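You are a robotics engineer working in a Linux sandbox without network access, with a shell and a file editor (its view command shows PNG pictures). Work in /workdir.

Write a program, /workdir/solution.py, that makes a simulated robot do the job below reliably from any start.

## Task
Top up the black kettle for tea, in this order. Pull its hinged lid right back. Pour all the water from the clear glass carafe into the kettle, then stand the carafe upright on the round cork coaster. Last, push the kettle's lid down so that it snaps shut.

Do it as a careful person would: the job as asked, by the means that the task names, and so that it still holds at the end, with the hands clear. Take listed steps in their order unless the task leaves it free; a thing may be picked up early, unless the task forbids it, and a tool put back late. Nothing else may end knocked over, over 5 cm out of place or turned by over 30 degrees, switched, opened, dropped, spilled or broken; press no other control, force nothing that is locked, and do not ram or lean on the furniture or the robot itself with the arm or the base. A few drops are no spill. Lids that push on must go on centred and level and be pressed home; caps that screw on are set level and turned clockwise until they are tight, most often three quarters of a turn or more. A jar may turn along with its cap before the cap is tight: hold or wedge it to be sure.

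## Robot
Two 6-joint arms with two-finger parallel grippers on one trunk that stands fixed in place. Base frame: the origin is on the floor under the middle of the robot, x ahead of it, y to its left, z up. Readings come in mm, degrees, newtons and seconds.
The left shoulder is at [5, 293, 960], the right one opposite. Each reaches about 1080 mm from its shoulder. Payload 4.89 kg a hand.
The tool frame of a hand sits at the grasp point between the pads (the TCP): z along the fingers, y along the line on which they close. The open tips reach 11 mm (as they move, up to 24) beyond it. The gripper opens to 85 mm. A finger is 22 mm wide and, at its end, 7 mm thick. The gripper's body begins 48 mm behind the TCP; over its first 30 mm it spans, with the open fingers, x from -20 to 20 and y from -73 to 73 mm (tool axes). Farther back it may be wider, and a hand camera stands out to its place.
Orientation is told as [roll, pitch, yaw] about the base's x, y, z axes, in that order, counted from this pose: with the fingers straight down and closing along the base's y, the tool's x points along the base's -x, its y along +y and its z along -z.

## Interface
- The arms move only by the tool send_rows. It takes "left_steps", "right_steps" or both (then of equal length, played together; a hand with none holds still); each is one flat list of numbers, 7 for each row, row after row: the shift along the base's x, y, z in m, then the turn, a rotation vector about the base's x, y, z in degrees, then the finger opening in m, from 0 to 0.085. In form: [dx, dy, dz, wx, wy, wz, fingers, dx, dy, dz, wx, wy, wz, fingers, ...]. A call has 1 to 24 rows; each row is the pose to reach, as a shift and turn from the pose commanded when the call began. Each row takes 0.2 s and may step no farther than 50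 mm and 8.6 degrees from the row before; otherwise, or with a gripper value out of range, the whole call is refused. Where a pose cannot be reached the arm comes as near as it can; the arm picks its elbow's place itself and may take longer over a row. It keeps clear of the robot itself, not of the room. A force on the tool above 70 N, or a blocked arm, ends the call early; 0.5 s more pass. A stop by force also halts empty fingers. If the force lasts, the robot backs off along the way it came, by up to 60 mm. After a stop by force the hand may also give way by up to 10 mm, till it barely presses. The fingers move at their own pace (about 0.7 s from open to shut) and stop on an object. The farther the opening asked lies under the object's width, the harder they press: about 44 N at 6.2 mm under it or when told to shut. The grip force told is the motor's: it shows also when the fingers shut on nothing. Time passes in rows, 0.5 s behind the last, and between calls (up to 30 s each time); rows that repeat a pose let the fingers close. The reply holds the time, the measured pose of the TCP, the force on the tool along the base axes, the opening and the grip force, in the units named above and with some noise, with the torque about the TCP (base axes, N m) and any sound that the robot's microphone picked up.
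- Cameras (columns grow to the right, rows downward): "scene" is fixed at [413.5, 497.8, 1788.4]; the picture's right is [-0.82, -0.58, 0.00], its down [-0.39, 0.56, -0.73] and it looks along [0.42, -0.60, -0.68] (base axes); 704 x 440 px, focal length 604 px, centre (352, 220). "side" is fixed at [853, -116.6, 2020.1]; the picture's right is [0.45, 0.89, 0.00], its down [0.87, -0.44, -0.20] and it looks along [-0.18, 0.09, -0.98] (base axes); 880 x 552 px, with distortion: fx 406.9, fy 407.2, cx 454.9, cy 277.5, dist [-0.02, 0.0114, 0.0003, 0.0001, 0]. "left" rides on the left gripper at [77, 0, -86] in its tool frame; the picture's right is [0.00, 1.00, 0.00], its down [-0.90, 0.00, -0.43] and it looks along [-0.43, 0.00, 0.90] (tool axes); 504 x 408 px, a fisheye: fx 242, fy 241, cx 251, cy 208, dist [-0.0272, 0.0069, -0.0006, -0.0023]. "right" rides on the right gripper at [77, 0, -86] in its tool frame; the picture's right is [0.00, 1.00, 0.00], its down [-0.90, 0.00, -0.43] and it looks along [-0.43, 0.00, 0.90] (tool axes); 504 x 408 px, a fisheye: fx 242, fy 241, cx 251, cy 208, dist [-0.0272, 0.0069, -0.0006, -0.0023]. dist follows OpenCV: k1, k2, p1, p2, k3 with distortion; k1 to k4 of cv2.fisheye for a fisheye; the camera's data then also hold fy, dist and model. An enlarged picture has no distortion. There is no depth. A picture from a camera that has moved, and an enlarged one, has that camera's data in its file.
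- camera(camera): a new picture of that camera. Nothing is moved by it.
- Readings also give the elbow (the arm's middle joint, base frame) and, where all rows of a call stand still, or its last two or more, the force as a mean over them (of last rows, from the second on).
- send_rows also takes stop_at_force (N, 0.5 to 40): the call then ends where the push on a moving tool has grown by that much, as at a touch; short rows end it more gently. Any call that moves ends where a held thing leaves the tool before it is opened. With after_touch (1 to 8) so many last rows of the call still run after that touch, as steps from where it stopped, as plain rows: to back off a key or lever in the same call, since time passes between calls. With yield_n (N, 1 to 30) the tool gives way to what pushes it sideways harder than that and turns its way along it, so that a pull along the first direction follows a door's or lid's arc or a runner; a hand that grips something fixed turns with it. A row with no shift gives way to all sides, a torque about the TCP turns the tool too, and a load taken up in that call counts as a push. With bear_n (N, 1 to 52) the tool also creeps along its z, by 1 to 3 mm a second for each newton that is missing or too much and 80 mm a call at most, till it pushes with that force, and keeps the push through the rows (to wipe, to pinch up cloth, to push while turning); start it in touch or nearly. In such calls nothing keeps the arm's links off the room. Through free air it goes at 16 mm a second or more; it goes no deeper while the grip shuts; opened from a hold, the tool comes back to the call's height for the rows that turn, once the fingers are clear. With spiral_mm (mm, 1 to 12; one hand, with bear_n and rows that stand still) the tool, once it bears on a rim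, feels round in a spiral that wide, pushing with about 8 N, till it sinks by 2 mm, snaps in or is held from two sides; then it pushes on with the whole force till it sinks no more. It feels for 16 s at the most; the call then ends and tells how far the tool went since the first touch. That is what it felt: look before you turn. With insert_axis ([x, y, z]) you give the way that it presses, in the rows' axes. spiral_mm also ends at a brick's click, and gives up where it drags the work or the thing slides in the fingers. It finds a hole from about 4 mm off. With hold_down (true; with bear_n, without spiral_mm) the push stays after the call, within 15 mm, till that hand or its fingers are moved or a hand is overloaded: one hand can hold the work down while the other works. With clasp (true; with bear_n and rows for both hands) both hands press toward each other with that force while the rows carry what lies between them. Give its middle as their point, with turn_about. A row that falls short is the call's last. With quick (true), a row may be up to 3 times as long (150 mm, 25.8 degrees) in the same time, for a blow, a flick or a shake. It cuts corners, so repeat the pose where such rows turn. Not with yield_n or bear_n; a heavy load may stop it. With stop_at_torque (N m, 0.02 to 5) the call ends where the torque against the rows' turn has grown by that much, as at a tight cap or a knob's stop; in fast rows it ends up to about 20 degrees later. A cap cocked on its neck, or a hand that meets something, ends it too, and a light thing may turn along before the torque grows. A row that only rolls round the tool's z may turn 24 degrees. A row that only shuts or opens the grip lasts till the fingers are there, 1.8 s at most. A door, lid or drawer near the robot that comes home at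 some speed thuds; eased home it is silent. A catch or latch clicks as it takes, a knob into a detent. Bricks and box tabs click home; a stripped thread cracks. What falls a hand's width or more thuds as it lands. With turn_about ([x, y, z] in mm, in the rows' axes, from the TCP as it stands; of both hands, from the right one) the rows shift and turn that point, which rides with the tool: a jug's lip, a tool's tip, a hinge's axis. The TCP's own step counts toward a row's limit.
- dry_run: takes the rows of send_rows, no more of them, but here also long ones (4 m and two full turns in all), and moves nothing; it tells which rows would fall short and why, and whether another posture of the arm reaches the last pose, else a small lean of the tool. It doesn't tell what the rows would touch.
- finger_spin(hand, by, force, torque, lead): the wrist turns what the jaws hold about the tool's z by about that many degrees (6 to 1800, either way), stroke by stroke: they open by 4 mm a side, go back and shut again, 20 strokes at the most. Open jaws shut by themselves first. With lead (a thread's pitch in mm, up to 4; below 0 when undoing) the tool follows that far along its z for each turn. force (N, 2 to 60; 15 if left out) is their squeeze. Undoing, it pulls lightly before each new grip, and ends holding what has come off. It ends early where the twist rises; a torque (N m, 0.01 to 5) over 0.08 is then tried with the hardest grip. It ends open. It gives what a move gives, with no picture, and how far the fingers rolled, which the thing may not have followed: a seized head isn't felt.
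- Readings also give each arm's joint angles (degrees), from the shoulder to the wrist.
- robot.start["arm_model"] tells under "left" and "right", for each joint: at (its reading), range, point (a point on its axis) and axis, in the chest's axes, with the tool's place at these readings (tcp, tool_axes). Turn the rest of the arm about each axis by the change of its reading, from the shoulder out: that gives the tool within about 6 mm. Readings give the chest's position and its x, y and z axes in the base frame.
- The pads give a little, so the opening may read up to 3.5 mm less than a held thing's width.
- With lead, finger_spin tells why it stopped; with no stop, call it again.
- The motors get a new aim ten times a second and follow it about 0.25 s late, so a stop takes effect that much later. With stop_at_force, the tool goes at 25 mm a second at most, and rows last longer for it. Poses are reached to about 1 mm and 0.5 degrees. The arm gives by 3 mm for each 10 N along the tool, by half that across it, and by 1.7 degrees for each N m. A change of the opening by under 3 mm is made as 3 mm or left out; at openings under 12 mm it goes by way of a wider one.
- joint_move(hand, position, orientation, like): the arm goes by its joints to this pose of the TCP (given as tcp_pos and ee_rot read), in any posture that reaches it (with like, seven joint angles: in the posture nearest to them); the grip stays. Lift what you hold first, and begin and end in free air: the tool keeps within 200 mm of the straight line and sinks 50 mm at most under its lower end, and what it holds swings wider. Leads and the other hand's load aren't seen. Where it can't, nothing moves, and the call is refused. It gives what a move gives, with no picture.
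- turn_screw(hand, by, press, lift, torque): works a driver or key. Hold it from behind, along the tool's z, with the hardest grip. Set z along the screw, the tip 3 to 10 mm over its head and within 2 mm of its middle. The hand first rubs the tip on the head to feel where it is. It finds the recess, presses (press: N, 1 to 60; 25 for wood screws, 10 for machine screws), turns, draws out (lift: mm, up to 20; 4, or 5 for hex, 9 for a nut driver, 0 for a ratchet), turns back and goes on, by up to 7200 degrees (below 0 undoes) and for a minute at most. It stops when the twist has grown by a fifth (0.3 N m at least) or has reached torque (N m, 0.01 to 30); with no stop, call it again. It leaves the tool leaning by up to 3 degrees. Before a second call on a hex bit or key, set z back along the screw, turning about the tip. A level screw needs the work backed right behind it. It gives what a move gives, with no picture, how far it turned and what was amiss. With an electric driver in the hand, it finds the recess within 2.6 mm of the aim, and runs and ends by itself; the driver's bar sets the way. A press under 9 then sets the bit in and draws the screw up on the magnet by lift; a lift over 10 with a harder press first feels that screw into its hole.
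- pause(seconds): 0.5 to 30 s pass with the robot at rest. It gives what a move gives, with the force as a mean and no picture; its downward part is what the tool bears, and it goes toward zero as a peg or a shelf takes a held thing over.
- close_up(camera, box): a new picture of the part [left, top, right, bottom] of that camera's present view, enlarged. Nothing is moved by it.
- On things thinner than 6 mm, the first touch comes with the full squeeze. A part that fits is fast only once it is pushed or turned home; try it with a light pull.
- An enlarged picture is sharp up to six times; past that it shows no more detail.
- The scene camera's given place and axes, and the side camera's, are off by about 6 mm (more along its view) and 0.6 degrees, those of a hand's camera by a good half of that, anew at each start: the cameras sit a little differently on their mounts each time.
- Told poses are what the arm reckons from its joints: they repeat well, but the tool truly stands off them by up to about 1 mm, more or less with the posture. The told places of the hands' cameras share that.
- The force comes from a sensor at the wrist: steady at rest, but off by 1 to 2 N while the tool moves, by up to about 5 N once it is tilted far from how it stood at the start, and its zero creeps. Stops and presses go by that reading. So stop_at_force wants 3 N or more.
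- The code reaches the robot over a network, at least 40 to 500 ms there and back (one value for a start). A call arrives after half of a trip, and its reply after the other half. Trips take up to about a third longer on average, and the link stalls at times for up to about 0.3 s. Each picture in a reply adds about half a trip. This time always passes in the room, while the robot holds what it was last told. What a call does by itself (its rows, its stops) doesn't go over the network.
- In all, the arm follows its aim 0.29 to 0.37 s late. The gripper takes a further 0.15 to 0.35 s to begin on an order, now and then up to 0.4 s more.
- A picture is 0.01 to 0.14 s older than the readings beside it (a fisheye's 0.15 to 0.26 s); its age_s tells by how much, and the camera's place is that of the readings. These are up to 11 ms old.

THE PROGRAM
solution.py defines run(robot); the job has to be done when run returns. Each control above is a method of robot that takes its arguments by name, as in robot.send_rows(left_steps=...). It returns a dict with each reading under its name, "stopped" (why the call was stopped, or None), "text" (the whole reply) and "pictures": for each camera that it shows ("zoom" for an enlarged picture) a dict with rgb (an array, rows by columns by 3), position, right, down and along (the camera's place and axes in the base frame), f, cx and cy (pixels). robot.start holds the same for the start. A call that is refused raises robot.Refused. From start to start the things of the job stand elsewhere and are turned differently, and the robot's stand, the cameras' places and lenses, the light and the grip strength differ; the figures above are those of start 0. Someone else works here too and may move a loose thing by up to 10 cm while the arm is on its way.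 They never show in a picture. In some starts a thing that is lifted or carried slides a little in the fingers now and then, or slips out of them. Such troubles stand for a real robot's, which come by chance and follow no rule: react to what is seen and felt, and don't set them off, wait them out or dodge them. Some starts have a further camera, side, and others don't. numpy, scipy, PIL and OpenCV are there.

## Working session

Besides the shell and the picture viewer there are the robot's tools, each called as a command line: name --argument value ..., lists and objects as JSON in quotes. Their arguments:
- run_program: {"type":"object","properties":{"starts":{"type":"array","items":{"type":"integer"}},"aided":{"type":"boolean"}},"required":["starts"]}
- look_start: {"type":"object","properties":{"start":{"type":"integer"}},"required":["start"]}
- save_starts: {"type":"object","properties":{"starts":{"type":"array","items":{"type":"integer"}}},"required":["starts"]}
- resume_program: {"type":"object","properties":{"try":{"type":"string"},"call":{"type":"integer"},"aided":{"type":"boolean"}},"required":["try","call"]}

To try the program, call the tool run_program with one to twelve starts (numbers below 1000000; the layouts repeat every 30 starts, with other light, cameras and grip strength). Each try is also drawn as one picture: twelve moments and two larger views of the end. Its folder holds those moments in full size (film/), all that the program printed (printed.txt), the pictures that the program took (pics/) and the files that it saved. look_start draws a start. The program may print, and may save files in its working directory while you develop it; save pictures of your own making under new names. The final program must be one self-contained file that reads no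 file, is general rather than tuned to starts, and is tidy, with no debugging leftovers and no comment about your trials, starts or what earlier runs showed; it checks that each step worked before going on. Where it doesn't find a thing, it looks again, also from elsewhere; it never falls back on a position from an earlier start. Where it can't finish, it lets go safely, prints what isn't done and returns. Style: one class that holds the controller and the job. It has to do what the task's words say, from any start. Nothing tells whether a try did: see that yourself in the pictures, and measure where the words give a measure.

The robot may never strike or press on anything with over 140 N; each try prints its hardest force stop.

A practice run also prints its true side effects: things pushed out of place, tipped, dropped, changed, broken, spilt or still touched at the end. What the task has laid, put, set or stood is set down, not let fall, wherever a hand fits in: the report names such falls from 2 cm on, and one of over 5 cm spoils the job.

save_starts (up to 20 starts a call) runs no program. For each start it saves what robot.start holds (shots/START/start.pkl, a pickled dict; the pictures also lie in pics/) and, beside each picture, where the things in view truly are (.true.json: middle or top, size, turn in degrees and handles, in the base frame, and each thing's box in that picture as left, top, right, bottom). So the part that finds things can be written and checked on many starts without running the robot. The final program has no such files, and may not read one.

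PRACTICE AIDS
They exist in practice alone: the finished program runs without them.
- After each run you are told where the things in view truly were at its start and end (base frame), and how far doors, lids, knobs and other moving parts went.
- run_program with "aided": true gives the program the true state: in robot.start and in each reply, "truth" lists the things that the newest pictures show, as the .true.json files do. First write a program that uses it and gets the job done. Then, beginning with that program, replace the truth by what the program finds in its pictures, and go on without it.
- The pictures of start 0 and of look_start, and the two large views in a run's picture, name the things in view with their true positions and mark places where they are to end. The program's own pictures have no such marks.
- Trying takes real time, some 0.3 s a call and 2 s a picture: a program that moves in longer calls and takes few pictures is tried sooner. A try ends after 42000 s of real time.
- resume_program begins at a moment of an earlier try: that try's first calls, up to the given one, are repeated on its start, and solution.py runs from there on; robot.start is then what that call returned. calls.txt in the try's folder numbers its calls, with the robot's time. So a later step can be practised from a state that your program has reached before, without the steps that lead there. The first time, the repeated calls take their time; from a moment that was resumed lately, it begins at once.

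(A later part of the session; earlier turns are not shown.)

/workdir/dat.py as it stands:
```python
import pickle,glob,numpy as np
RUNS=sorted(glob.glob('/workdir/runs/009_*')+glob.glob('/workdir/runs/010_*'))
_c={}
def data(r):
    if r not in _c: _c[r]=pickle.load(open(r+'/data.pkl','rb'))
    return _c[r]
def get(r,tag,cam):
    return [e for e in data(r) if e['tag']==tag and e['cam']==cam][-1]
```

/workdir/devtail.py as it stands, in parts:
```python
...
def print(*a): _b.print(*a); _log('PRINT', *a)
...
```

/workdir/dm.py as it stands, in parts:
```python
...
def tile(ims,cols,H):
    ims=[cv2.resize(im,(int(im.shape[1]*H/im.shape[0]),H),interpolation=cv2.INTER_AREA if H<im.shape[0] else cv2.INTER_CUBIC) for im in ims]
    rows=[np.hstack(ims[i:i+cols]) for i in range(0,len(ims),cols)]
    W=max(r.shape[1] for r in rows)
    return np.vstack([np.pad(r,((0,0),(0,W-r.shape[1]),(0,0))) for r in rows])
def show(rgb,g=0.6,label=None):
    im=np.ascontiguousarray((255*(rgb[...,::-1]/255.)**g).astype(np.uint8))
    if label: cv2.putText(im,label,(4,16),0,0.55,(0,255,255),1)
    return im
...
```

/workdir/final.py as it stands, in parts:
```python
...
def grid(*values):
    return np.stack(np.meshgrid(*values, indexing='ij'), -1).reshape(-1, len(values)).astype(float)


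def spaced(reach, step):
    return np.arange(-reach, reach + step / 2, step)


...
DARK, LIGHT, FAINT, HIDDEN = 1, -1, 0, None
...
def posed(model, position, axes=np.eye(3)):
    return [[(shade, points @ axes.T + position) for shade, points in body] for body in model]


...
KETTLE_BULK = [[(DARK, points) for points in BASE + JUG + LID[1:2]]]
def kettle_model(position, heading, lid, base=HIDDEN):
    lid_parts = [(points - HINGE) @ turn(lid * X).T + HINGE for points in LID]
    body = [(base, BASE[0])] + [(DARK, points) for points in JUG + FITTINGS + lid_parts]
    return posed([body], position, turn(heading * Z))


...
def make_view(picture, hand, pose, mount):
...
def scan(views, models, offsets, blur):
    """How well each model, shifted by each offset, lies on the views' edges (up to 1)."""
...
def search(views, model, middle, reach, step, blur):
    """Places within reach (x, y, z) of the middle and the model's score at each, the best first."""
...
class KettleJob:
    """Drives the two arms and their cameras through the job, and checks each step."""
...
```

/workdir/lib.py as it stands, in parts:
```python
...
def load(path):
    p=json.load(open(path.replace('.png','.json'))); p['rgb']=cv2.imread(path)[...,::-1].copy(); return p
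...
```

```bash
cd /workdir; for s in 49 19; do echo == $s; grep -v '^   ' runs/016_start$s/log.txt | cut -c1-175; done
```

```text
== 49
PRINT faults of None
see_pads True s0.59 m0.82  1.3s
see_pads True s0.46 m0.81  1.3s
find_kettle False s0.54 s0.40 s0.31 m0.42 K[ 0. -2. -9.] yaw-45.0 lid0.0 10.4s
find_kettle True s0.53 s0.40 s0.46 m0.73 K[ 0.3 -0.8 -0.4] yaw-0.2 lid0.0 9.6s
see_coaster True s0.98 s0.90 m0.72 K[ 0.3 -0.8 -0.4] yaw-0.2 lid0.0 O[-0.5 -0.7] 0.1s
see_carafe True s0.37 s0.57 m0.63 K[ 0.3 -0.8 -0.4] yaw-0.2 lid0.0 O[-0.5 -0.7] C[-0.6 -0.5] 0.2s
see_kettle True s0.51 s0.49 m0.72 K[-0.4 -0.1 -0.4] yaw0.3 lid-0.1 O[-0.5 -0.7] C[-0.6 -0.5] 1.6s
see_carafe True s0.60 m0.70 K[-0.4 -0.1 -0.4] yaw0.3 lid-0.1 O[-0.5 -0.7] C[-0.2 -0. ] 0.1s
see_kettle True s0.57 s0.55 m0.78 K[-0.4 -0.1 -0.4] yaw0.3 lid0.2 O[-0.5 -0.7] C[-0.2 -0. ] 0.6s
hold_kettle   K[-1.5  0.9 -0.4] yaw1.3 lid0.2 O[-0.5 -0.7] C[-0.2 -0. ] 1.0s
see_knob  m0.64 K[-1.3  0.4 -0.4] yaw0.9 lid-0.3 O[-0.5 -0.7] C[-0.2 -0. ] 0.2s
see_kettle True s0.44 s0.47 m0.76 K[-0.1 -0.5 -0.4] yaw-0.3 lid-1.0 O[-0.5 -0.7] C[-0.2 -0. ] 1.7s
open_lid   K[-0.1 -0.5 -0.4] yaw-0.3 lid-1.0 O[-0.5 -0.7] C[-0.2 -0. ] 4.8s
see_carafe True s0.56 m0.62 K[-0.1 -0.5 -0.4] yaw-0.3 lid-1.0 O[-0.5 -0.7] C[ 0.3 -0.9] 1.6s
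see_carafe True s0.53 m0.62 K[-0.1 -0.5 -0.4] yaw-0.3 lid-1.0 O[-0.5 -0.7] C[-0.5 -1.2] 0.1s
see_carafe True s0.49 m0.59 K[-0.1 -0.5 -0.4] yaw-0.3 lid-1.0 O[-0.5 -0.7] C[ 0.5 -1.7] 0.1s
take_carafe   K[-0.1 -0.5 -0.4] yaw-0.3 lid-1.0 O[-0.5 -0.7] H[1. 0. 3. 0.] [ 0.7 -0.9 11.4] 1.9s
see_kettle True s0.47 s0.59 m0.91 K[-0.1 -0.5 -0.4] yaw-0.3 lid-0.8 O[-0.5 -0.7] H[1. 0. 3. 0.] [ 0.9 -0.5 11.2] 0.5s
see_held_carafe True s0.56 m0.72 K[-0.1 -0.5 -0.4] yaw-0.3 lid-0.8 O[-0.5 -0.7] H[12.4 -0.1  1.4 -0.3] [-0.1 -1.3 -0.2] 0.4s
see_kettle True s0.34 s0.44 m0.58 K[-0.1 -0.5 -0.4] yaw-0.3 lid-87.8 O[-0.5 -0.7] H[12.4 -0.1  1.4 -0.3] [-6.2  3.1  4.5] 0.5s
see_held_carafe True s0.36 m0.48 K[-0.1 -0.5 -0.4] yaw-0.3 lid-87.8 O[-0.5 -0.7] H[10.2 -0.3  2.6 -2.9] [-1.5  4.5  5.6] 0.5s
pour raised  K[-0.1 -0.5 -0.4] yaw-0.3 lid-87.8 O[-0.5 -0.7] H[10.2 -0.3  2.6 -2.9] [-1.5  4.5  5.6] 3.8s
PRINT Could not pour the water: the lid is no longer open
PRINT MOVED carafe [1017.0, -132.0, 972.0] [1018.0, -138.0, 970.0] 0
set_down   K[-0.1 -0.5 -0.4] yaw-0.3 lid-87.8 O[-0.5 -0.7] C[-1.7  9.1] 0.0s
see_carafe True s0.55 m0.63 K[-0.1 -0.5 -0.4] yaw-0.3 lid-87.8 O[-0.5 -0.7] C[-0.6 -0.7] 1.9s
see_carafe True s0.55 m0.63 K[-0.1 -0.5 -0.4] yaw-0.3 lid-87.8 O[-0.5 -0.7] C[ 0.1 -1.7] 0.1s
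see_carafe True s0.50 m0.60 K[-0.1 -0.5 -0.4] yaw-0.3 lid-87.8 O[-0.5 -0.7] C[ 0.2 -2.1] 0.1s
take_carafe   K[-0.1 -0.5 -0.4] yaw-0.3 lid-87.8 O[-0.5 -0.7] H[1. 0. 3. 0.] [-1.2 -0.6 -0.7] 2.2s
see_kettle True s0.48 s0.58 m0.90 K[-0.1 -0.5 -0.4] yaw-0.3 lid-0.7 O[-0.5 -0.7] H[1. 0. 3. 0.] [-0.6 -0.8 -0.5] 0.5s
see_held_carafe True s0.54 m0.62 K[-0.1 -0.5 -0.4] yaw-0.3 lid-0.7 O[-0.5 -0.7] H[ 1.4 -0.3  3.  -0.3] [-0.  -0.8 -0.9] 0.5s
see_kettle True s0.38 s0.44 m0.73 K[-0.1 -0.5 -0.4] yaw-0.3 lid-1.3 O[-0.5 -0.7] H[ 1.4 -0.3  3.  -0.3] [-0.6  0.1 -1.4] 0.6s
see_held_carafe True s0.47 m0.70 K[-0.1 -0.5 -0.4] yaw-0.3 lid-1.3 O[-0.5 -0.7] H[-2.1 -0.6  3.5 -0.5] [ 2.  -1.9  0.4] 0.5s
pour   K[-0.1 -0.5 -0.4] yaw-0.3 lid-1.3 O[-0.5 -0.7] H[-2.1 -0.6  3.5 -0.5] [1.  0.3 2.5] 5.0s
see_coaster True s0.93 m0.87 K[-0.1 -0.5 -0.4] yaw-0.3 lid-1.3 O[-0.5 -3.3] H[-2.1 -0.6  3.5 -0.5] [ 0.2 -0.1  3.2] 0.2s
see_held_carafe True s0.48 m0.62 K[-0.1 -0.5 -0.4] yaw-0.3 lid-1.3 O[-0.5 -3.3] H[ 0.2 -0.3  1.  -0.3] [-2.3 -1.3  0.9] 0.4s
see_coaster True s0.92 m0.83 K[-0.1 -0.5 -0.4] yaw-0.3 lid-1.3 O[-0.1 -2. ] H[ 0.2 -0.3  1.  -0.3] [-1.7 -2.   0.9] 0.2s
see_held_carafe True s0.47 m0.51 K[-0.1 -0.5 -0.4] yaw-0.3 lid-1.3 O[-0.1 -2. ] H[-0.1 -0.3  2.2 -0.2] [-0.8 -1.5  1.2] 0.4s
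set_down   K[-0.1 -0.5 -0.4] yaw-0.3 lid-1.3 O[-0.5 -0.7] C[-1.5 -0.7] 0.1s
see_coaster True s0.82 m0.58 K[-0.1 -0.5 -0.4] yaw-0.3 lid-1.3 O[ 0.  -0.8] C[-1.5 -0.7] 0.1s
see_carafe True s0.55 m0.62 K[-0.1 -0.5 -0.4] yaw-0.3 lid-1.3 O[ 0.  -0.8] C[-0.5  0.3] 0.2s
stand_carafe   K[-0.1 -0.5 -0.4] yaw-0.3 lid-1.3 O[ 0.  -0.8] C[-0.5  0.3] 1.8s
see_kettle True s0.47 s0.48 m0.77 K[-0.4 -0.4 -0.4] yaw-0.3 lid-1.2 O[ 0.  -0.8] C[-0.5  0.3] 1.7s
see_knob  m0.72 K[-1.1  0.7 -0.4] yaw-0.2 lid-0.4 O[ 0.  -0.8] C[-0.5  0.3] 0.2s
see_knob  m0.56 K[-1.7  0.3 -0.4] yaw0.3 lid-0.4 O[ 0.  -0.8] C[-0.5  0.3] 0.2s
see_knob  m0.58 K[-2.1  0.4 -0.4] yaw0.8 lid-0.6 O[ 0.  -0.8] C[-0.5  0.3] 0.2s
shut_lid   K[-2.1  0.4 -0.4] yaw0.8 lid-0.6 O[ 0.  -0.8] C[-0.5  0.3] 2.5s
PRINT Done: the water is in the kettle, the carafe is on the coaster and the lid is shut.
poured 3.6500000000000004
== 19
PRINT faults of 19
see_pads True s0.64 m0.88  2.0s
see_pads True s0.61 m0.85  1.8s
find_kettle True s0.58 s0.46 s0.40 m0.69 K[1.3 0.1 0.6] yaw-0.7 lid-0.1 10.4s
see_coaster True s0.99 s0.93 m0.70 K[1.3 0.1 0.6] yaw-0.7 lid-0.1 O[-0.3  0.7] 0.1s
see_carafe True s0.37 s0.62 m0.62 K[1.3 0.1 0.6] yaw-0.7 lid-0.1 O[-0.3  0.7] C[ 0.2 -0.1] 0.3s
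see_kettle True s0.55 s0.57 m0.76 K[1.  1.8 0.6] yaw-0.1 lid-0.3 O[-0.3  0.7] C[ 0.2 -0.1] 1.7s
see_carafe True s0.63 m0.70 K[1.  1.8 0.6] yaw-0.1 lid-0.3 O[-0.3  0.7] C[1.3 0.3] 0.1s
see_kettle True s0.63 s0.60 m0.86 K[1.  1.8 0.6] yaw-0.1 lid-0.1 O[-0.3  0.7] C[1.3 0.3] 0.6s
hold_kettle   K[-0.1  1.9  0.6] yaw0.9 lid-0.1 O[-0.3  0.7] C[1.3 0.3] 1.0s
see_knob  m0.65 K[-0.3  1.9  0.6] yaw2.9 lid-0.5 O[-0.3  0.7] C[1.3 0.3] 0.2s
PRINT FAULT before swing_lid
open_lid raised  K[-3.5  1.   0.6] yaw4.9 lid1.5 O[-0.3  0.7] C[1.3 0.3] 3.0s
PRINT Could not open the lid: injected mid swing
see_kettle True s0.58 s0.50 m0.73 K[-0.6  0.5  0.6] yaw0.5 lid0.2 O[-0.3  0.7] C[1.3 0.3] 1.7s
see_carafe True s0.64 m0.69 K[-0.6  0.5  0.6] yaw0.5 lid0.2 O[-0.3  0.7] C[1.5 0.8] 0.1s
see_kettle True s0.62 s0.59 m0.86 K[-0.6  0.5  0.6] yaw0.5 lid-0.3 O[-0.3  0.7] C[1.5 0.8] 0.6s
hold_kettle   K[-0.7  2.5  0.6] yaw1.5 lid-0.3 O[-0.3  0.7] C[1.5 0.8] 1.1s
see_knob  m0.59 K[-0.4  0.1  0.6] yaw0.9 lid-0.1 O[-0.3  0.7] C[1.5 0.8] 0.2s
see_kettle True s0.50 s0.54 m0.62 K[-0.2  1.3  0.6] yaw-0.2 lid0.1 O[-0.3  0.7] C[1.5 0.8] 1.6s
open_lid   K[-0.2  1.3  0.6] yaw-0.2 lid0.1 O[-0.3  0.7] C[1.5 0.8] 4.9s
see_carafe True s0.55 m0.62 K[-0.2  1.3  0.6] yaw-0.2 lid0.1 O[-0.3  0.7] C[1.5 0. ] 1.8s
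see_carafe True s0.54 m0.62 K[-0.2  1.3  0.6] yaw-0.2 lid0.1 O[-0.3  0.7] C[ 1.4 -0.2] 0.1s
see_carafe True s0.51 m0.59 K[-0.2  1.3  0.6] yaw-0.2 lid0.1 O[-0.3  0.7] C[1.3 0. ] 0.1s
take_carafe   K[-0.2  1.3  0.6] yaw-0.2 lid0.1 O[-0.3  0.7] H[1. 0. 3. 0.] [ 0.2 -0.2  0.9] 2.1s
see_kettle True s0.55 s0.62 m0.89 K[-0.2  1.3  0.6] yaw-0.2 lid-0.2 O[-0.3  0.7] H[1. 0. 3. 0.] [ 0.1 -0.1  1.2] 0.5s
see_held_carafe True s0.55 m0.60 K[-0.2  1.3  0.6] yaw-0.2 lid-0.2 O[-0.3  0.7] H[ 2.1 -0.1  3.6 -0.3] [1.  0.4 0.1] 0.4s
see_kettle True s0.40 s0.46 m0.66 K[-0.2  1.3  0.6] yaw-0.2 lid-1.2 O[-0.3  0.7] H[ 2.1 -0.1  3.6 -0.3] [-6.3 -2.8  3.4] 0.5s
see_held_carafe True s0.47 m0.62 K[-0.2  1.3  0.6] yaw-0.2 lid-1.2 O[-0.3  0.7] H[-1.5 -0.9  3.4 -6.8] [ 2.1 -0.7  5. ] 0.5s
pour   K[-0.2  1.3  0.6] yaw-0.2 lid-1.2 O[-0.3  0.7] H[-1.5 -0.9  3.4 -6.8] [0.1 0.9 5. ] 5.1s
see_coaster True s0.94 m0.85 K[-0.2  1.3  0.6] yaw-0.2 lid-1.2 O[ 1.8 -3.2] H[-1.5 -0.9  3.4 -6.8] [0.  2.  4.4] 0.2s
see_held_carafe True s0.39 m0.55 K[-0.2  1.3  0.6] yaw-0.2 lid-1.2 O[ 1.8 -3.2] H[ 1.4 -0.1  1.8 -8. ] [-0.8  2.5  1.7] 0.4s
see_coaster True s0.94 m0.83 K[-0.2  1.3  0.6] yaw-0.2 lid-1.2 O[ 2.1 -1.6] H[ 1.4 -0.1  1.8 -8. ] [-1.   2.1  1.7] 0.2s
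see_held_carafe True s0.35 m0.52 K[-0.2  1.3  0.6] yaw-0.2 lid-1.2 O[ 2.1 -1.6] H[ 3.  -0.   4.2 -7.5] [ 0.2  3.  -0.3] 0.4s
PRINT FAULT before set_down
set_down   K[-0.2  1.3  0.6] yaw-0.2 lid-1.2 O[-0.3  0.7] C[2.7 5.7] 0.0s
see_coaster True s0.82 m0.49 K[-0.2  1.3  0.6] yaw-0.2 lid-1.2 O[ 1.3 -0.9] C[2.7 5.7] 0.1s
see_carafe True s0.51 m0.60 K[-0.2  1.3  0.6] yaw-0.2 lid-1.2 O[ 1.3 -0.9] C[1.7 0.2] 0.2s
stand_carafe raised  K[-0.2  1.3  0.6] yaw-0.2 lid-1.2 O[ 1.3 -0.9] C[1.7 0.2] 1.6s
PRINT Could not stand the carafe on the coaster: the carafe is not seen on the coaster
see_coaster True s0.97 s0.92 m0.68 K[-0.2  1.3  0.6] yaw-0.2 lid-1.2 O[0.1 0.1] C[1.7 0.2] 0.1s
see_carafe True s0.38 s0.53 m0.70 K[-0.2  1.3  0.6] yaw-0.2 lid-1.2 O[0.1 0.1] C[-0.1  0.3] 0.2s
see_carafe True s0.52 m0.54 K[-0.2  1.3  0.6] yaw-0.2 lid-1.2 O[0.1 0.1] C[ 1.8 -0.4] 1.7s
see_carafe True s0.51 m0.62 K[-0.2  1.3  0.6] yaw-0.2 lid-1.2 O[0.1 0.1] C[ 2.4 -1.5] 0.1s
see_carafe True s0.52 m0.63 K[-0.2  1.3  0.6] yaw-0.2 lid-1.2 O[0.1 0.1] C[ 2.3 -1.6] 0.1s
take_carafe   K[-0.2  1.3  0.6] yaw-0.2 lid-1.2 O[0.1 0.1] H[1. 0. 3. 0.] [ 0.4  0.1 -0.7] 2.0s
see_coaster True s0.93 m0.85 K[-0.2  1.3  0.6] yaw-0.2 lid-1.2 O[ 2.2 -1.8] H[1. 0. 3. 0.] [ 0.3  1.2 -0.2] 0.2s
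see_held_carafe True s0.42 m0.64 K[-0.2  1.3  0.6] yaw-0.2 lid-1.2 O[ 2.2 -1.8] H[-0.  -0.2  1.3 -1.3] [0.3 1.  0.8] 0.4s
see_coaster True s0.93 m0.81 K[-0.2  1.3  0.6] yaw-0.2 lid-1.2 O[ 2.5 -2.4] H[-0.  -0.2  1.3 -1.3] [0.5 0.  1.4] 0.2s
see_held_carafe True s0.38 m0.55 K[-0.2  1.3  0.6] yaw-0.2 lid-1.2 O[ 2.5 -2.4] H[ 0.3 -0.1  2.7 -0.8] [1.1 0.5 1.1] 0.4s
set_down   K[-0.2  1.3  0.6] yaw-0.2 lid-1.2 O[0.1 0.1] C[2.1 2.1] 0.0s
see_coaster False s0.54 K[-0.2  1.3  0.6] yaw-0.2 lid-1.2 O[0.1 0.1] C[2.1 2.1] 0.1s
stand_carafe raised  K[-0.2  1.3  0.6] yaw-0.2 lid-1.2 O[0.1 0.1] C[2.1 2.1] 6.1s
PRINT Could not stand the carafe on the coaster: the carafe is not seen on the coaster
see_coaster True s0.96 s0.81 m0.59 K[-0.2  1.3  0.6] yaw-0.2 lid-1.2 O[-0.   0.3] C[2.1 2.1] 0.1s
see_carafe True s0.44 s0.57 m0.63 K[-0.2  1.3  0.6] yaw-0.2 lid-1.2 O[-0.   0.3] C[-1.5  0.5] 0.2s
stand_carafe   K[-0.2  1.3  0.6] yaw-0.2 lid-1.2 O[-0.   0.3] C[-1.5  0.5] 2.5s
see_kettle True s0.45 s0.53 m0.71 K[2.3 0.6 0.6] yaw-0.7 lid0.3 O[-0.   0.3] C[-1.5  0.5] 1.7s
see_knob  m0.79 K[-0.8  1.4  0.6] yaw0.2 lid0.1 O[-0.   0.3] C[-1.5  0.5] 0.2s
see_knob  m0.61 K[-0.9  1.4  0.6] yaw-0.4 lid-0.7 O[-0.   0.3] C[-1.5  0.5] 0.2s
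see_knob  m0.61 K[-1.   1.3  0.6] yaw-0.5 lid-0.8 O[-0.   0.3] C[-1.5  0.5] 0.2s
shut_lid   K[-1.   1.3  0.6] yaw-0.5 lid-0.8 O[-0.   0.3] C[-1.5  0.5] 2.5s
PRINT Done: the water is in the kettle, the carafe is on the coaster and the lid is shut.
poured 4.3
```

```bash
cd /workdir && for s in 17 18 19 49 38 41 44 43; do echo == $s; grep -B3 -A8 -m1 '^hold_kettle' runs/016_start$s/log.txt | grep '^   ' | cut -c1-120 | sed -n '1,2p;7,9p'; grep -B6 '^set_down' runs/016_start$s/log.txt | grep '^   ' | cut -c1-110| head -4; done
```

```text
== 17
    pause 60.0 [2.45, -2.18, 1.35] [0.98, 2.25, 2.85]
    64.5 r 19 [894.7, -1.9, 1039.8] F [4.3, 0.9, 31.7] w 24.8 lid -0.0  
    72.1 r 1 [894.5, -1.5, 1040.1] F [-1.8, 1.4, 2.7] w 25.1 lid -0.0  
    73.9 r 3 [895.5, -1.0, 1039.2] F [0.5, 2.1, 0.1] w 50.8 lid -0.0  
    206.9 r 24 [800.4, -166.9, 1048.6] F [0.8, 2.1, -4.6] w 56.7 lid 81.7 stopped in row 13 (right hand): the 
    208.4 r 4 [800.5, -167.3, 1048.4] F [1.5, 1.0, 3.0] w 56.7 lid 81.7  
    pause 209.6 [1.47, -1.6, 1.35] [1.41, 0.76, 3.1]
    212.3 r 3 [800.8, -167.4, 1048.4] F [0.9, 2.1, 0.2] w 85.3 lid 81.7  
== 18
    pause 64.1 [-1.47, 2.04, 1.62] [-1.01, 3.48, -2.24]
    68.8 r 19 [894.8, -2.1, 1040.7] F [3.5, 3.1, 28.2] w 25.2 lid -0.0  
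    pause 78.4 [-1.67, 3.04, 2.15] [2.25, 3.05, 28.05]
    83.5 l 21 [893.4, 98.0, 1105.2] F [-2.6, 2.0, 1.7] w 23.5 lid 10.4  
    pause 84.7 [-2.23, 2.02, 1.9] [1.68, 3.97, 28.11]
    pause 199.5 [-0.65, 0.58, 1.03] [-0.27, 4.38, -7.79]
    204.3 r 24 [826.9, -246.8, 1042.2] F [-0.7, 4.0, -6.0] w 55.1 lid 81.8 stopped in row 20 (right hand): the
    206.0 r 4 [826.2, -247.2, 1042.1] F [-1.4, 3.3, 0.4] w 55.1 lid 81.8  
    pause 207.2 [-0.66, 0.63, 0.99] [-1.17, 3.13, 0.8]
== 19
    pause 57.1 [2.66, -0.77, 0.49] [1.34, 2.28, 3.32]
    61.6 r 19 [945.0, 49.8, 1041.7] F [4.4, 2.5, 29.8] w 25.2 lid -0.0  
    pause 69.6 [1.87, -2.25, 0.77] [4.11, 2.8, 31.82]
    74.9 l 23 [941.5, 148.1, 1109.6] F [1.5, -5.7, -4.3] w 23.5 lid 13.6  
    pause 75.9 [1.8, -5.35, -3.97] [2.55, 3.68, 31.42]
    pause 230.8 [2.16, -0.13, 0.2] [0.53, 3.85, -5.19]
    235.6 r 24 [716.6, -253.3, 1051.7] F [1.6, 2.2, -4.1] w 55.8 lid 81.7 stopped in row 22 (right hand): the 
    237.1 r 4 [715.9, -253.9, 1051.4] F [0.7, 1.3, 3.8] w 55.8 lid 81.7  
    pause 238.2 [2.11, -0.16, 0.29] [0.72, 1.43, 3.87]
== 49
    pause 78.9 [-2.82, -1.89, -0.72] [0.73, -0.81, 1.98]
    83.5 r 19 [943.8, 47.9, 1040.2] F [4.2, -1.8, 28.4] w 25.2 lid -0.0  
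    pause 93.0 [-4.45, -3.07, 0.02] [2.03, -0.18, 28.64]
    98.4 l 23 [943.0, 149.2, 1105.0] F [-3.3, -2.2, -0.3] w 23.6 lid 10.9  
    pause 99.5 [-3.06, -2.52, -0.42] [1.54, -0.46, 28.21]
    185.8 r 24 [1014.9, -129.1, 1050.2] F [0.7, -0.7, -1.6] w 57.6 lid 82.0 stopped in row 23 (right hand): th
    187.4 r 4 [1014.4, -129.4, 1050.1] F [0.5, -1.9, 3.7] w 57.6 lid 82.0  
    pause 188.5 [-1.37, -1.71, 0.36] [0.69, -2.18, 4.68]
    190.7 r 3 [1014.4, -129.6, 1050.1] F [0.7, -0.5, 2.3] w 85.2 lid 82.0  
== 38
    pause 58.2 [-0.15, -1.72, -2.0] [-0.39, 1.07, 0.63]
    62.7 r 19 [899.3, 48.2, 1045.8] F [2.8, 0.9, 26.7] w 23.7 lid -0.0  
    pause 71.2 [-1.65, -3.35, -1.92] [2.21, 0.79, 26.2]
    76.4 l 22 [897.3, 148.6, 1105.2] F [-1.8, -2.7, -5.6] w 23.7 lid 9.6  
    pause 77.5 [-1.96, -2.38, -5.68] [1.51, 0.64, 25.99]
    184.0 r 24 [640.3, -161.8, 1055.4] F [1.9, -1.4, -2.8] w 58.0 lid 82.0 stopped in row 20 (right hand): the
    185.5 r 4 [640.5, -162.0, 1055.1] F [2.3, -2.9, 7.1] w 57.5 lid 82.0  
    pause 186.6 [0.05, -1.79, -0.37] [2.54, -3.01, 7.03]
    188.8 r 3 [640.7, -162.0, 1055.1] F [1.8, -1.4, 2.5] w 85.1 lid 82.0  
== 41
    pause 55.3 [-0.87, -0.15, 1.31] [0.5, -1.19, -0.37]
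    59.7 r 19 [942.9, 48.5, 1041.3] F [3.6, -3.2, 25.6] w 25.2 lid -0.0  
    pause 67.6 [-2.38, -0.79, 1.36] [3.87, -1.87, 25.79]
    72.4 l 21 [943.7, 147.6, 1105.6] F [-0.8, -0.2, -1.2] w 23.1 lid 10.4  
    pause 73.5 [-0.89, -0.12, -1.24] [3.63, -1.8, 26.35]
    pause 172.1 [-1.56, -0.34, 1.39] [-0.65, -0.98, -6.36]
    176.5 r 24 [695.5, -179.6, 1048.1] F [-0.5, -1.8, -6.2] w 54.7 lid 82.0 stopped in row 19 (right hand): th
    177.9 r 4 [695.5, -179.1, 1048.1] F [0.9, -1.5, 4.8] w 54.7 lid 82.0  
    pause 179.0 [-1.64, -0.42, 1.25] [0.96, -1.53, 4.26]
== 44
    pause 63.5 [-0.77, -2.34, 0.51] [-2.19, 1.75, -0.1]
    68.1 r 19 [947.2, 49.2, 1043.6] F [0.2, 2.9, 24.4] w 24.3 lid -0.0  
    pause 77.9 [-0.05, -2.11, 0.62] [-0.36, 1.83, 23.89]
    83.3 l 23 [943.3, 149.1, 1105.1] F [-0.7, -2.1, 1.4] w 23.6 lid 11.0  
    pause 84.6 [-0.81, -2.01, 1.31] [-0.01, 2.36, 23.36]
    pause 193.6 [-0.9, -2.01, 0.28] [-0.63, 6.55, -7.66]
    198.8 r 24 [952.5, -234.7, 1048.3] F [-0.4, 6.2, -5.3] w 55.3 lid 81.8 stopped in row 22 (right hand): the
    200.4 r 4 [952.3, -235.5, 1048.2] F [-0.4, 5.5, 1.6] w 55.3 lid 81.8  
    pause 201.7 [-0.9, -2.02, 0.4] [-0.29, 5.49, 1.7]
== 43
    pause 65.0 [-0.38, 0.41, -0.37] [0.56, -3.28, 6.51]
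    69.7 r 19 [944.3, 97.5, 1040.9] F [3.4, -3.3, 33.6] w 25.2 lid -0.0  
    pause 79.3 [-2.01, -1.79, -0.42] [2.96, -2.0, 32.63]
    84.6 l 22 [944.2, 197.8, 1104.7] F [-1.9, 0.3, -3.2] w 23.2 lid 10.7  
    pause 85.8 [-1.53, 0.1, -3.22] [2.33, -2.12, 32.46]
    pause 196.0 [-0.34, -0.21, -0.3] [0.76, -2.39, -0.26]
    201.1 r 24 [747.0, -153.9, 1048.0] F [0.2, -2.1, 1.1] w 55.2 lid 81.8 stopped in row 22 (right hand): the 
    202.8 r 4 [746.8, -153.8, 1047.9] F [1.0, -2.7, 9.1] w 55.2 lid 81.8  
    pause 204.0 [-0.35, -0.2, -0.3] [0.81, -2.37, 9.34]
```

```bash
cd /workdir && cat off.py dm.py; ls runs/016_start49/pics | head -30; cat runs/016_start49/pics/$(ls runs/016_start49/pics | grep json | sed -n 6p); grep -h '^find_kettle' runs/01[126]_*/log.txt | cut -c1-100
```

```text
import final as F, numpy as np, pickle, sys, time
from dat import *
from multiprocessing import Pool
np.set_printoptions(precision=1,suppress=True,linewidth=220)
MM=pickle.load(open('mounts.pkl','rb'));SH=pickle.load(open('shift.pkl','rb'))
LAST={}
_fit,_scan=F.fit,F.scan
def fit(*a): r=_fit(*a);LAST['match']=r[1];return r
def scan(*a): r=_scan(*a);LAST.setdefault('score',r.max());return r
F.fit,F.scan=fit,scan
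def job(r,tag):
    j=F.KettleJob.__new__(F.KettleJob);j.mount=dict(MM[r][1]);e=get(r,tag,'left');t=e['truth']
    j.pose=lambda h:e['tool'][h]
    j.zoom=lambda h,*a:F.make_view(get(r,tag,h)['pic'],h,get(r,tag,h)['tool'][h],j.mount[h])
    yaw=t['kettle']['yaw']+90;p=np.array(t['kettle lid']['pivot'])+F.turn(F.Z*yaw)@[0,62,0]
    j.kettle=np.array([p[0],p[1],MM[r][0]]);j.heading=yaw;j.lid=t['kettle lid']['now'];LAST.clear()
    return j,t
def one(r):
    out=[r[-8:]];rng=np.random.default_rng(1)
    s='pads '
    for h in F.HANDS:
        j,t=job(r,'fingers');j.pose=lambda h:get(r,'fingers',h)['tool'][h];t0=time.time();ok=j.see_pads(h);s+=f' {ok} {(j.mount[h]-SH[r,h])[:3]} {LAST["match"]:.2f} {time.time()-t0:.1f}s'
    out.append(s);s='kettle'
    for tag in ('prehold','open','prekettle','prepour','pour72','openA'):
        j,t=job(r,tag);k,l=j.kettle,j.lid;j.kettle=k+F.toward(rng.uniform(0,360))*rng.uniform(0,100);t0=time.time();ok=j.see_kettle([j.zoom('left')])
        s+=f' | {tag} {(j.kettle-k)[:2]} {j.lid-l:.1f} {LAST["match"]:.2f}'
    out.append(s+f' {time.time()-t0:.1f}s');s='knob'
    for tag in ('kettleC','openC','ajar','shut'):
        s+=f' | {tag}'
        for d in (2,15,40):
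            j,t=job(r,tag);k,l=j.kettle,j.lid;j.kettle=k+F.toward(rng.uniform(0,360))*d
            if tag=='shut': j.lid=1.4
            try: j.see_knob();s+=f' {(j.kettle-k)[:2]} {j.lid-l:.1f} {LAST["match"]:.2f};'
            except RuntimeError: s+=f' no {LAST["match"]:.2f};'
    out.append(s);s='held'
    for tag in ('held0','prepour','pour72','hover','hover2'):
        j,t=job(r,tag);ok=j.see_held_carafe(j.zoom('left'));o,R=j.pose('right')
        if ok: p,A=j.neck_pose();s+=f' | {tag} {R.T@(p+71*A[:,0]-t["carafe"]["centre"])} {j.tilt()-t["carafe"]["tilt"]:.1f}'
        s+=f' {LAST["score"]:.2f}'
    out.append(s);print('\n   '.join(out),flush=True)
if __name__=='__main__':
    with Pool(2) as p: p.map(one,RUNS)
import sys,pickle,cv2,numpy as np
def tile(ims,cols,H):
    ims=[cv2.resize(im,(int(im.shape[1]*H/im.shape[0]),H),interpolation=cv2.INTER_AREA if H<im.shape[0] else cv2.INTER_CUBIC) for im in ims]
    rows=[np.hstack(ims[i:i+cols]) for i in range(0,len(ims),cols)]
    W=max(r.shape[1] for r in rows)
    return np.vstack([np.pad(r,((0,0),(0,W-r.shape[1]),(0,0))) for r in rows])
def show(rgb,g=0.6,label=None):
    im=np.ascontiguousarray((255*(rgb[...,::-1]/255.)**g).astype(np.uint8))
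    if label: cv2.putText(im,label,(4,16),0,0.55,(0,255,255),1)
    return im
if __name__=='__main__':
    out,cols,H,tags=sys.argv[1],int(sys.argv[2]),int(sys.argv[3]),sys.argv[4].split(',')
    ims=[]
    for r in sys.argv[5:]:
        for e in pickle.load(open(f'runs/{r}/data.pkl','rb')):
            if e['tag'] in tags or e['tag']+':'+e['cam'] in tags: ims.append(show(e['pic']['rgb'],0.6,r[4:]+' '+e['tag']+' '+e['cam']))
    cv2.imwrite(out,tile(ims,cols,H))
000_left.json
000_left.png
000_right.json
000_right.png
000_scene.json
000_scene.png
000_side.json
000_side.png
003_zoom.json
003_zoom.png
005_zoom.json
005_zoom.png
008_zoom.json
008_zoom.png
009_zoom.json
009_zoom.png
010_zoom.json
010_zoom.png
012_zoom.json
012_zoom.png
014_zoom.json
014_zoom.png
017_zoom.json
017_zoom.png
019_zoom.json
019_zoom.png
023_zoom.json
023_zoom.png
024_zoom.json
024_zoom.png
{"position": [350.1, -219.9, 1380.2], "right": [-0.2946, 0.9556, 0.0048], "down": [0.4084, 0.1214, 0.9047], "along": [0.864, 0.2685, -0.4261], "f": 281.9, "cx": 250.5, "cy": 102.5, "age_s": 0.208}find_kettle True s0.59 s0.49 s0.48 m0.78 K[ 0.3 -0.3 -0.3] yaw-0.2 lid0.1 13.0s
find_kettle True s0.59 s0.51 s0.56 m0.69 K[ 0.4 -0.1  0.4] yaw-0.2 lid-0.1 12.4s
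find_kettle True s0.57 s0.46 s0.48 m0.62 K[ 0.9 -0.6 -1.5] yaw-0.0 lid0.1 10.6s
find_kettle True s0.64 s0.52 s0.46 m0.66 K[ 0.5 -0.5 -2. ] yaw0.1 lid0.5 10.3s
find_kettle True s0.60 s0.45 s0.54 m0.73 K[ 0.5 -0.3 -0.3] yaw-0.3 lid0.1 9.9s
find_kettle True s0.69 s0.57 s0.61 m0.71 K[ 0.9 -0.7 -1.2] yaw0.1 lid0.1 10.4s
find_kettle True s0.59 s0.46 s0.37 m0.77 K[ 0.9 -1.2  0.2] yaw-0.3 lid0.2 9.6s
find_kettle True s0.65 s0.53 s0.57 m0.72 K[ 0.7 -0.  -0.7] yaw-0.0 lid-0.0 9.4s
find_kettle True s0.61 s0.46 s0.56 m0.77 K[-0.  -0.3 -1.2] yaw-0.2 lid0.0 10.4s
find_kettle True s0.69 s0.56 s0.56 m0.72 K[ 1.1 -0.7 -0.9] yaw0.0 lid0.1 10.1s
find_kettle True s0.58 s0.46 s0.40 m0.69 K[1.3 0.1 0.6] yaw-0.7 lid-0.1 10.4s
find_kettle True s0.59 s0.47 s0.56 m0.77 K[1.6 0.  0.6] yaw-0.3 lid0.2 10.3s
find_kettle True s0.60 s0.52 s0.41 m0.70 K[ 0.8 -2.6  0.4] yaw-0.4 lid0.1 10.4s
find_kettle True s0.59 s0.47 s0.49 m0.74 K[ 0.3  0.8 -0.4] yaw-0.1 lid-0.1 10.6s
find_kettle True s0.59 s0.43 s0.39 m0.77 K[ 0.1  0.2 -0.4] yaw-0.2 lid-0.2 10.1s
find_kettle False s0.54 s0.40 s0.31 m0.42 K[ 0. -2. -9.] yaw-45.0 lid0.0 10.4s
find_kettle True s0.53 s0.40 s0.46 m0.73 K[ 0.3 -0.8 -0.4] yaw-0.2 lid0.0 9.6s
```

```bash
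cd /workdir && python - <<'EOF'
import cv2
from dm import tile, show
ims=[show(cv2.imread(f'runs/016_start49/pics/{n:03d}_zoom.png')[...,::-1],0.7,str(n)) for n in (8,9,10,12,14,17,19)]
cv2.imwrite('view/a.png',tile(ims,4,380))
EOF
sed -n 1,32p runs/016_start49/calls.txt | tr '\n' ';'; cat dat.py
```

```text
1 3.0 s send_rows;2 5.0 s send_rows;3 5.1 s close_up;4 6.5 s close_up;5 8.8 s send_rows;6 9.8 s send_rows;7 9.8 s close_up;8 9.9 s close_up;9 17.5 s close_up;10 17.6 s close_up;11 21.5 s send_rows;12 21.6 s close_up;13 23.5 s send_rows;14 23.6 s close_up;15 25.2 s send_rows;16 25.3 s close_up;17 30.3 s send_rows;18 31.9 s send_rows;19 32.0 s close_up;20 32.1 s close_up;21 39.2 s close_up;22 39.4 s close_up;23 42.4 s send_rows;24 42.4 s close_up;25 44.5 s send_rows;26 44.5 s close_up;27 46.2 s send_rows;28 46.2 s close_up;29 51.3 s send_rows;30 52.9 s send_rows;31 53.0 s close_up;32 53.1 s close_up;import pickle,glob,numpy as np
RUNS=sorted(glob.glob('/workdir/runs/009_*')+glob.glob('/workdir/runs/010_*'))
_c={}
def data(r):
    if r not in _c: _c[r]=pickle.load(open(r+'/data.pkl','rb'))
    return _c[r]
def get(r,tag,cam):
    return [e for e in data(r) if e['tag']==tag and e['cam']==cam][-1]
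```

View /workdir/view/a.png

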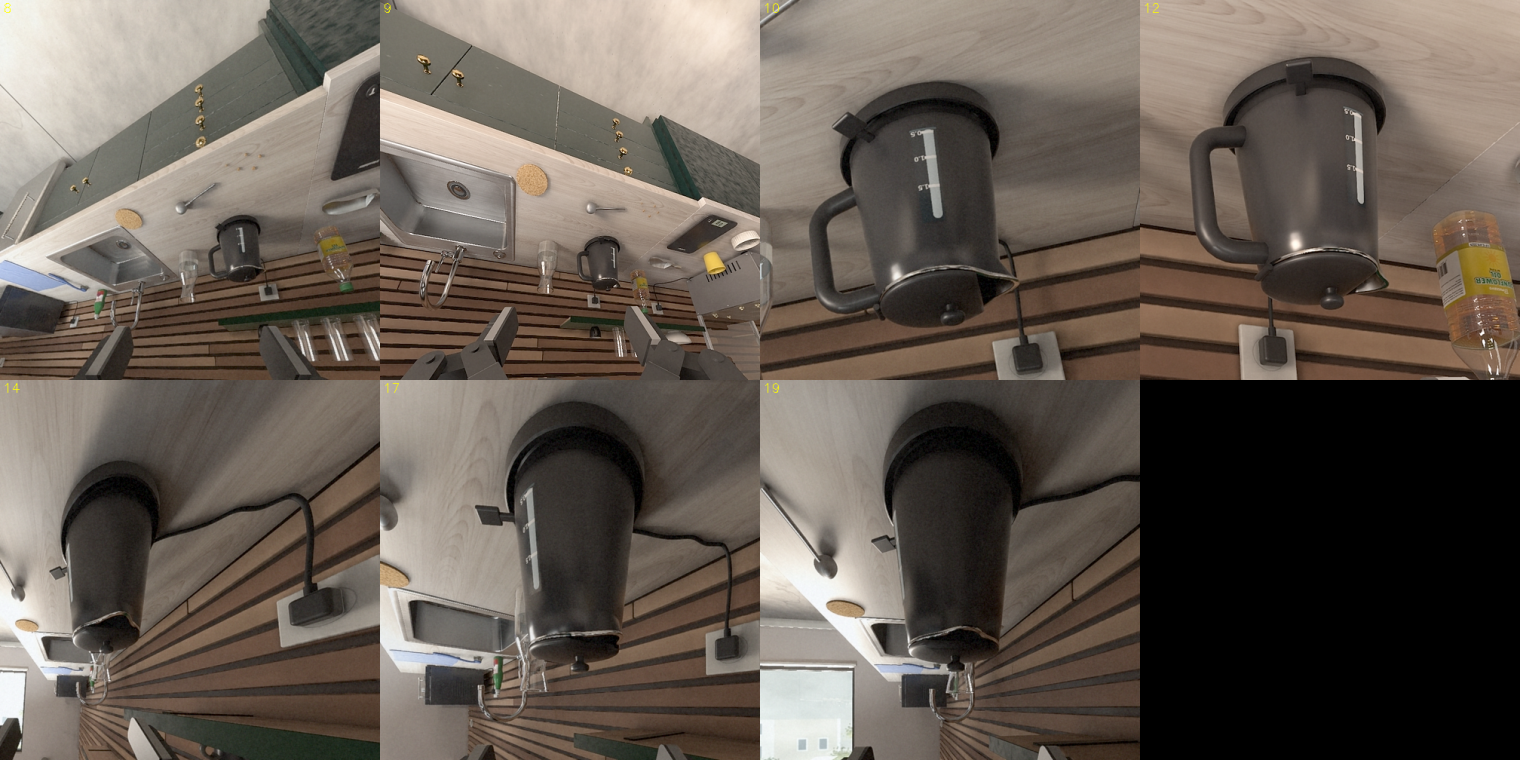

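```bash
cd /workdir && export OMP_NUM_THREADS=1 OPENBLAS_NUM_THREADS=1 && cat > t16.py <<'EOF'
import json, glob, numpy as np, cv2, time, re
from final import *
from multiprocessing import Pool
np.set_printoptions(precision=2, suppress=True, linewidth=220)
def views_of(r):
    out = []
    for f in sorted(glob.glob(r + '/pics/*_zoom.json')):
        p = json.load(open(f)); p['rgb'] = cv2.imread(f[:-4] + 'png')[..., ::-1]
        out.append(make_view(p, 'left', (np.array(p['position']), np.eye(3)), np.zeros(6)))
        if len(out) > 17: break
    return out
def one(r):
    V = views_of(r)
    if r.endswith('49'): V = V[:2] + V[9:]
    places, scores = search(V[2:4], KETTLE_BULK, KettleJob.WORK_MIDDLE, (400, 500, 150), 10, 2)
    offsets = grid(*[spaced(12, 4)] * 3)
    s1 = scan(V[4:6], [posed(KETTLE_BULK, places[0])], offsets, 3)[0]
    k = places[0] + offsets[s1.argmax()]
    headings = spaced(45, 7.5); t = time.time()
    a = scan(V[6:9], [kettle_model(k, h, 0, DARK) for h in headings], grid(*[spaced(9, 3)] * 3), 3).max(1)
    t = time.time() - t
    b = scan(V[4:9], [kettle_model(k, h, 0, DARK) for h in headings], grid(*[spaced(9, 3)] * 3), 3).max(1)
    print(r[-11:], k, '%.2f' % s1.max(), headings[a.argmax()], a, '%.1fs' % t, '\n' + ' ' * 39, headings[b.argmax()], b, flush=True)
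with Pool(2) as p: p.map(one, sorted(glob.glob('runs/01[126]_*')))
EOF
python t16.py
```

```text
011_start12 [908. 140. 828.] 0.47 45.0 [0.32 0.32 0.32 0.36 0.34 0.39 0.49 0.47 0.46 0.47 0.48 0.51 0.51] 1.3s 
                                        7.5 [0.34 0.34 0.32 0.32 0.32 0.39 0.41 0.44 0.39 0.37 0.4  0.42 0.43]
012_start15 [900. 190. 840.] 0.50 45.0 [0.3  0.31 0.33 0.32 0.32 0.38 0.47 0.45 0.42 0.44 0.45 0.48 0.48] 1.4s 
                                        0.0 [0.33 0.34 0.35 0.32 0.31 0.39 0.43 0.42 0.39 0.38 0.38 0.4  0.4 ]
011_start14 [950. 134. 840.] 0.56 45.0 [0.31 0.32 0.33 0.33 0.33 0.37 0.49 0.49 0.47 0.47 0.48 0.5  0.51] 1.1s 
                                        0.0 [0.36 0.38 0.36 0.36 0.38 0.38 0.48 0.43 0.42 0.42 0.43 0.44 0.46]
012_start16 [846.  86. 840.] 0.54 45.0 [0.36 0.37 0.39 0.38 0.37 0.44 0.53 0.52 0.49 0.51 0.52 0.55 0.56] 1.1s 
                                        45.0 [0.37 0.38 0.38 0.35 0.36 0.43 0.48 0.47 0.42 0.42 0.42 0.45 0.48]
012_start17 [910.  90. 830.] 0.49 45.0 [0.34 0.35 0.37 0.37 0.36 0.43 0.54 0.51 0.5  0.51 0.52 0.55 0.56] 1.5s 
                                        0.0 [0.36 0.36 0.35 0.33 0.34 0.41 0.48 0.46 0.43 0.42 0.44 0.46 0.48]
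012_start19 [934. 130. 854.] 0.42 7.5 [0.32 0.35 0.35 0.37 0.4  0.42 0.47 0.47 0.44 0.46 0.47 0.47 0.47] 1.1s 
                                        7.5 [0.31 0.33 0.33 0.36 0.37 0.37 0.38 0.41 0.39 0.39 0.4  0.39 0.4 ]
012_start18 [904.  90. 840.] 0.62 45.0 [0.36 0.37 0.38 0.39 0.39 0.43 0.57 0.57 0.53 0.54 0.55 0.58 0.58] 1.2s 
                                        0.0 [0.42 0.42 0.4  0.39 0.4  0.43 0.56 0.53 0.47 0.46 0.49 0.51 0.52]
/012_start3 [854.  90. 836.] 0.53 45.0 [0.35 0.37 0.37 0.38 0.38 0.44 0.57 0.56 0.52 0.54 0.55 0.57 0.58] 1.1s 
                                        0.0 [0.36 0.36 0.34 0.34 0.37 0.39 0.53 0.49 0.45 0.43 0.44 0.47 0.51]
016_start19 [934. 130. 854.] 0.43 7.5 [0.32 0.34 0.35 0.37 0.4  0.42 0.47 0.47 0.44 0.46 0.47 0.47 0.46] 1.1s 
                                        7.5 [0.31 0.33 0.33 0.36 0.37 0.37 0.39 0.41 0.39 0.39 0.4  0.39 0.4 ]
016_start17 [910.  90. 830.] 0.49 45.0 [0.34 0.35 0.37 0.38 0.36 0.42 0.54 0.51 0.49 0.51 0.52 0.55 0.55] 1.2s 
                                        0.0 [0.36 0.36 0.35 0.33 0.34 0.41 0.48 0.46 0.42 0.41 0.44 0.45 0.48]
016_start38 [904. 140. 832.] 0.53 45.0 [0.35 0.35 0.35 0.35 0.36 0.4  0.51 0.49 0.47 0.49 0.5  0.53 0.54] 1.2s 
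                                        0.0 [0.38 0.38 0.36 0.36 0.37 0.4  0.48 0.44 0.42 0.41 0.43 0.45 0.46]
016_start18 [908.  90. 836.] 0.61 45.0 [0.37 0.37 0.38 0.39 0.39 0.43 0.57 0.57 0.54 0.55 0.56 0.59 0.59] 1.1s 
                                        0.0 [0.42 0.42 0.4  0.39 0.4  0.42 0.56 0.53 0.47 0.47 0.49 0.52 0.53]
016_start41 [946. 136. 844.] 0.56 0.0 [0.37 0.4  0.42 0.44 0.44 0.5  0.59 0.57 0.53 0.58 0.58 0.59 0.58] 1.1s 
                                        0.0 [0.39 0.41 0.42 0.43 0.46 0.45 0.53 0.48 0.46 0.48 0.49 0.49 0.51]
016_start44 [972. 144. 836.] 0.48 45.0 [0.26 0.26 0.26 0.25 0.25 0.34 0.41 0.39 0.38 0.39 0.39 0.41 0.42] 1.2s 
                                        45.0 [0.28 0.28 0.26 0.25 0.3  0.34 0.34 0.33 0.32 0.31 0.31 0.34 0.34]
016_start43 [968. 190. 836.] 0.46 37.5 [0.24 0.23 0.23 0.23 0.25 0.3  0.37 0.36 0.36 0.36 0.35 0.37 0.37] 1.1s 
                                        0.0 [0.28 0.29 0.29 0.27 0.28 0.33 0.36 0.33 0.33 0.35 0.32 0.34 0.33]
016_start49 [954. 140. 828.] 0.43 37.5 [0.29 0.3  0.3  0.28 0.29 0.37 0.43 0.4  0.4  0.4  0.41 0.44 0.44] 1.2s 
                                        0.0 [0.3  0.31 0.3  0.29 0.27 0.35 0.4  0.35 0.35 0.34 0.35 0.38 0.38]
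```

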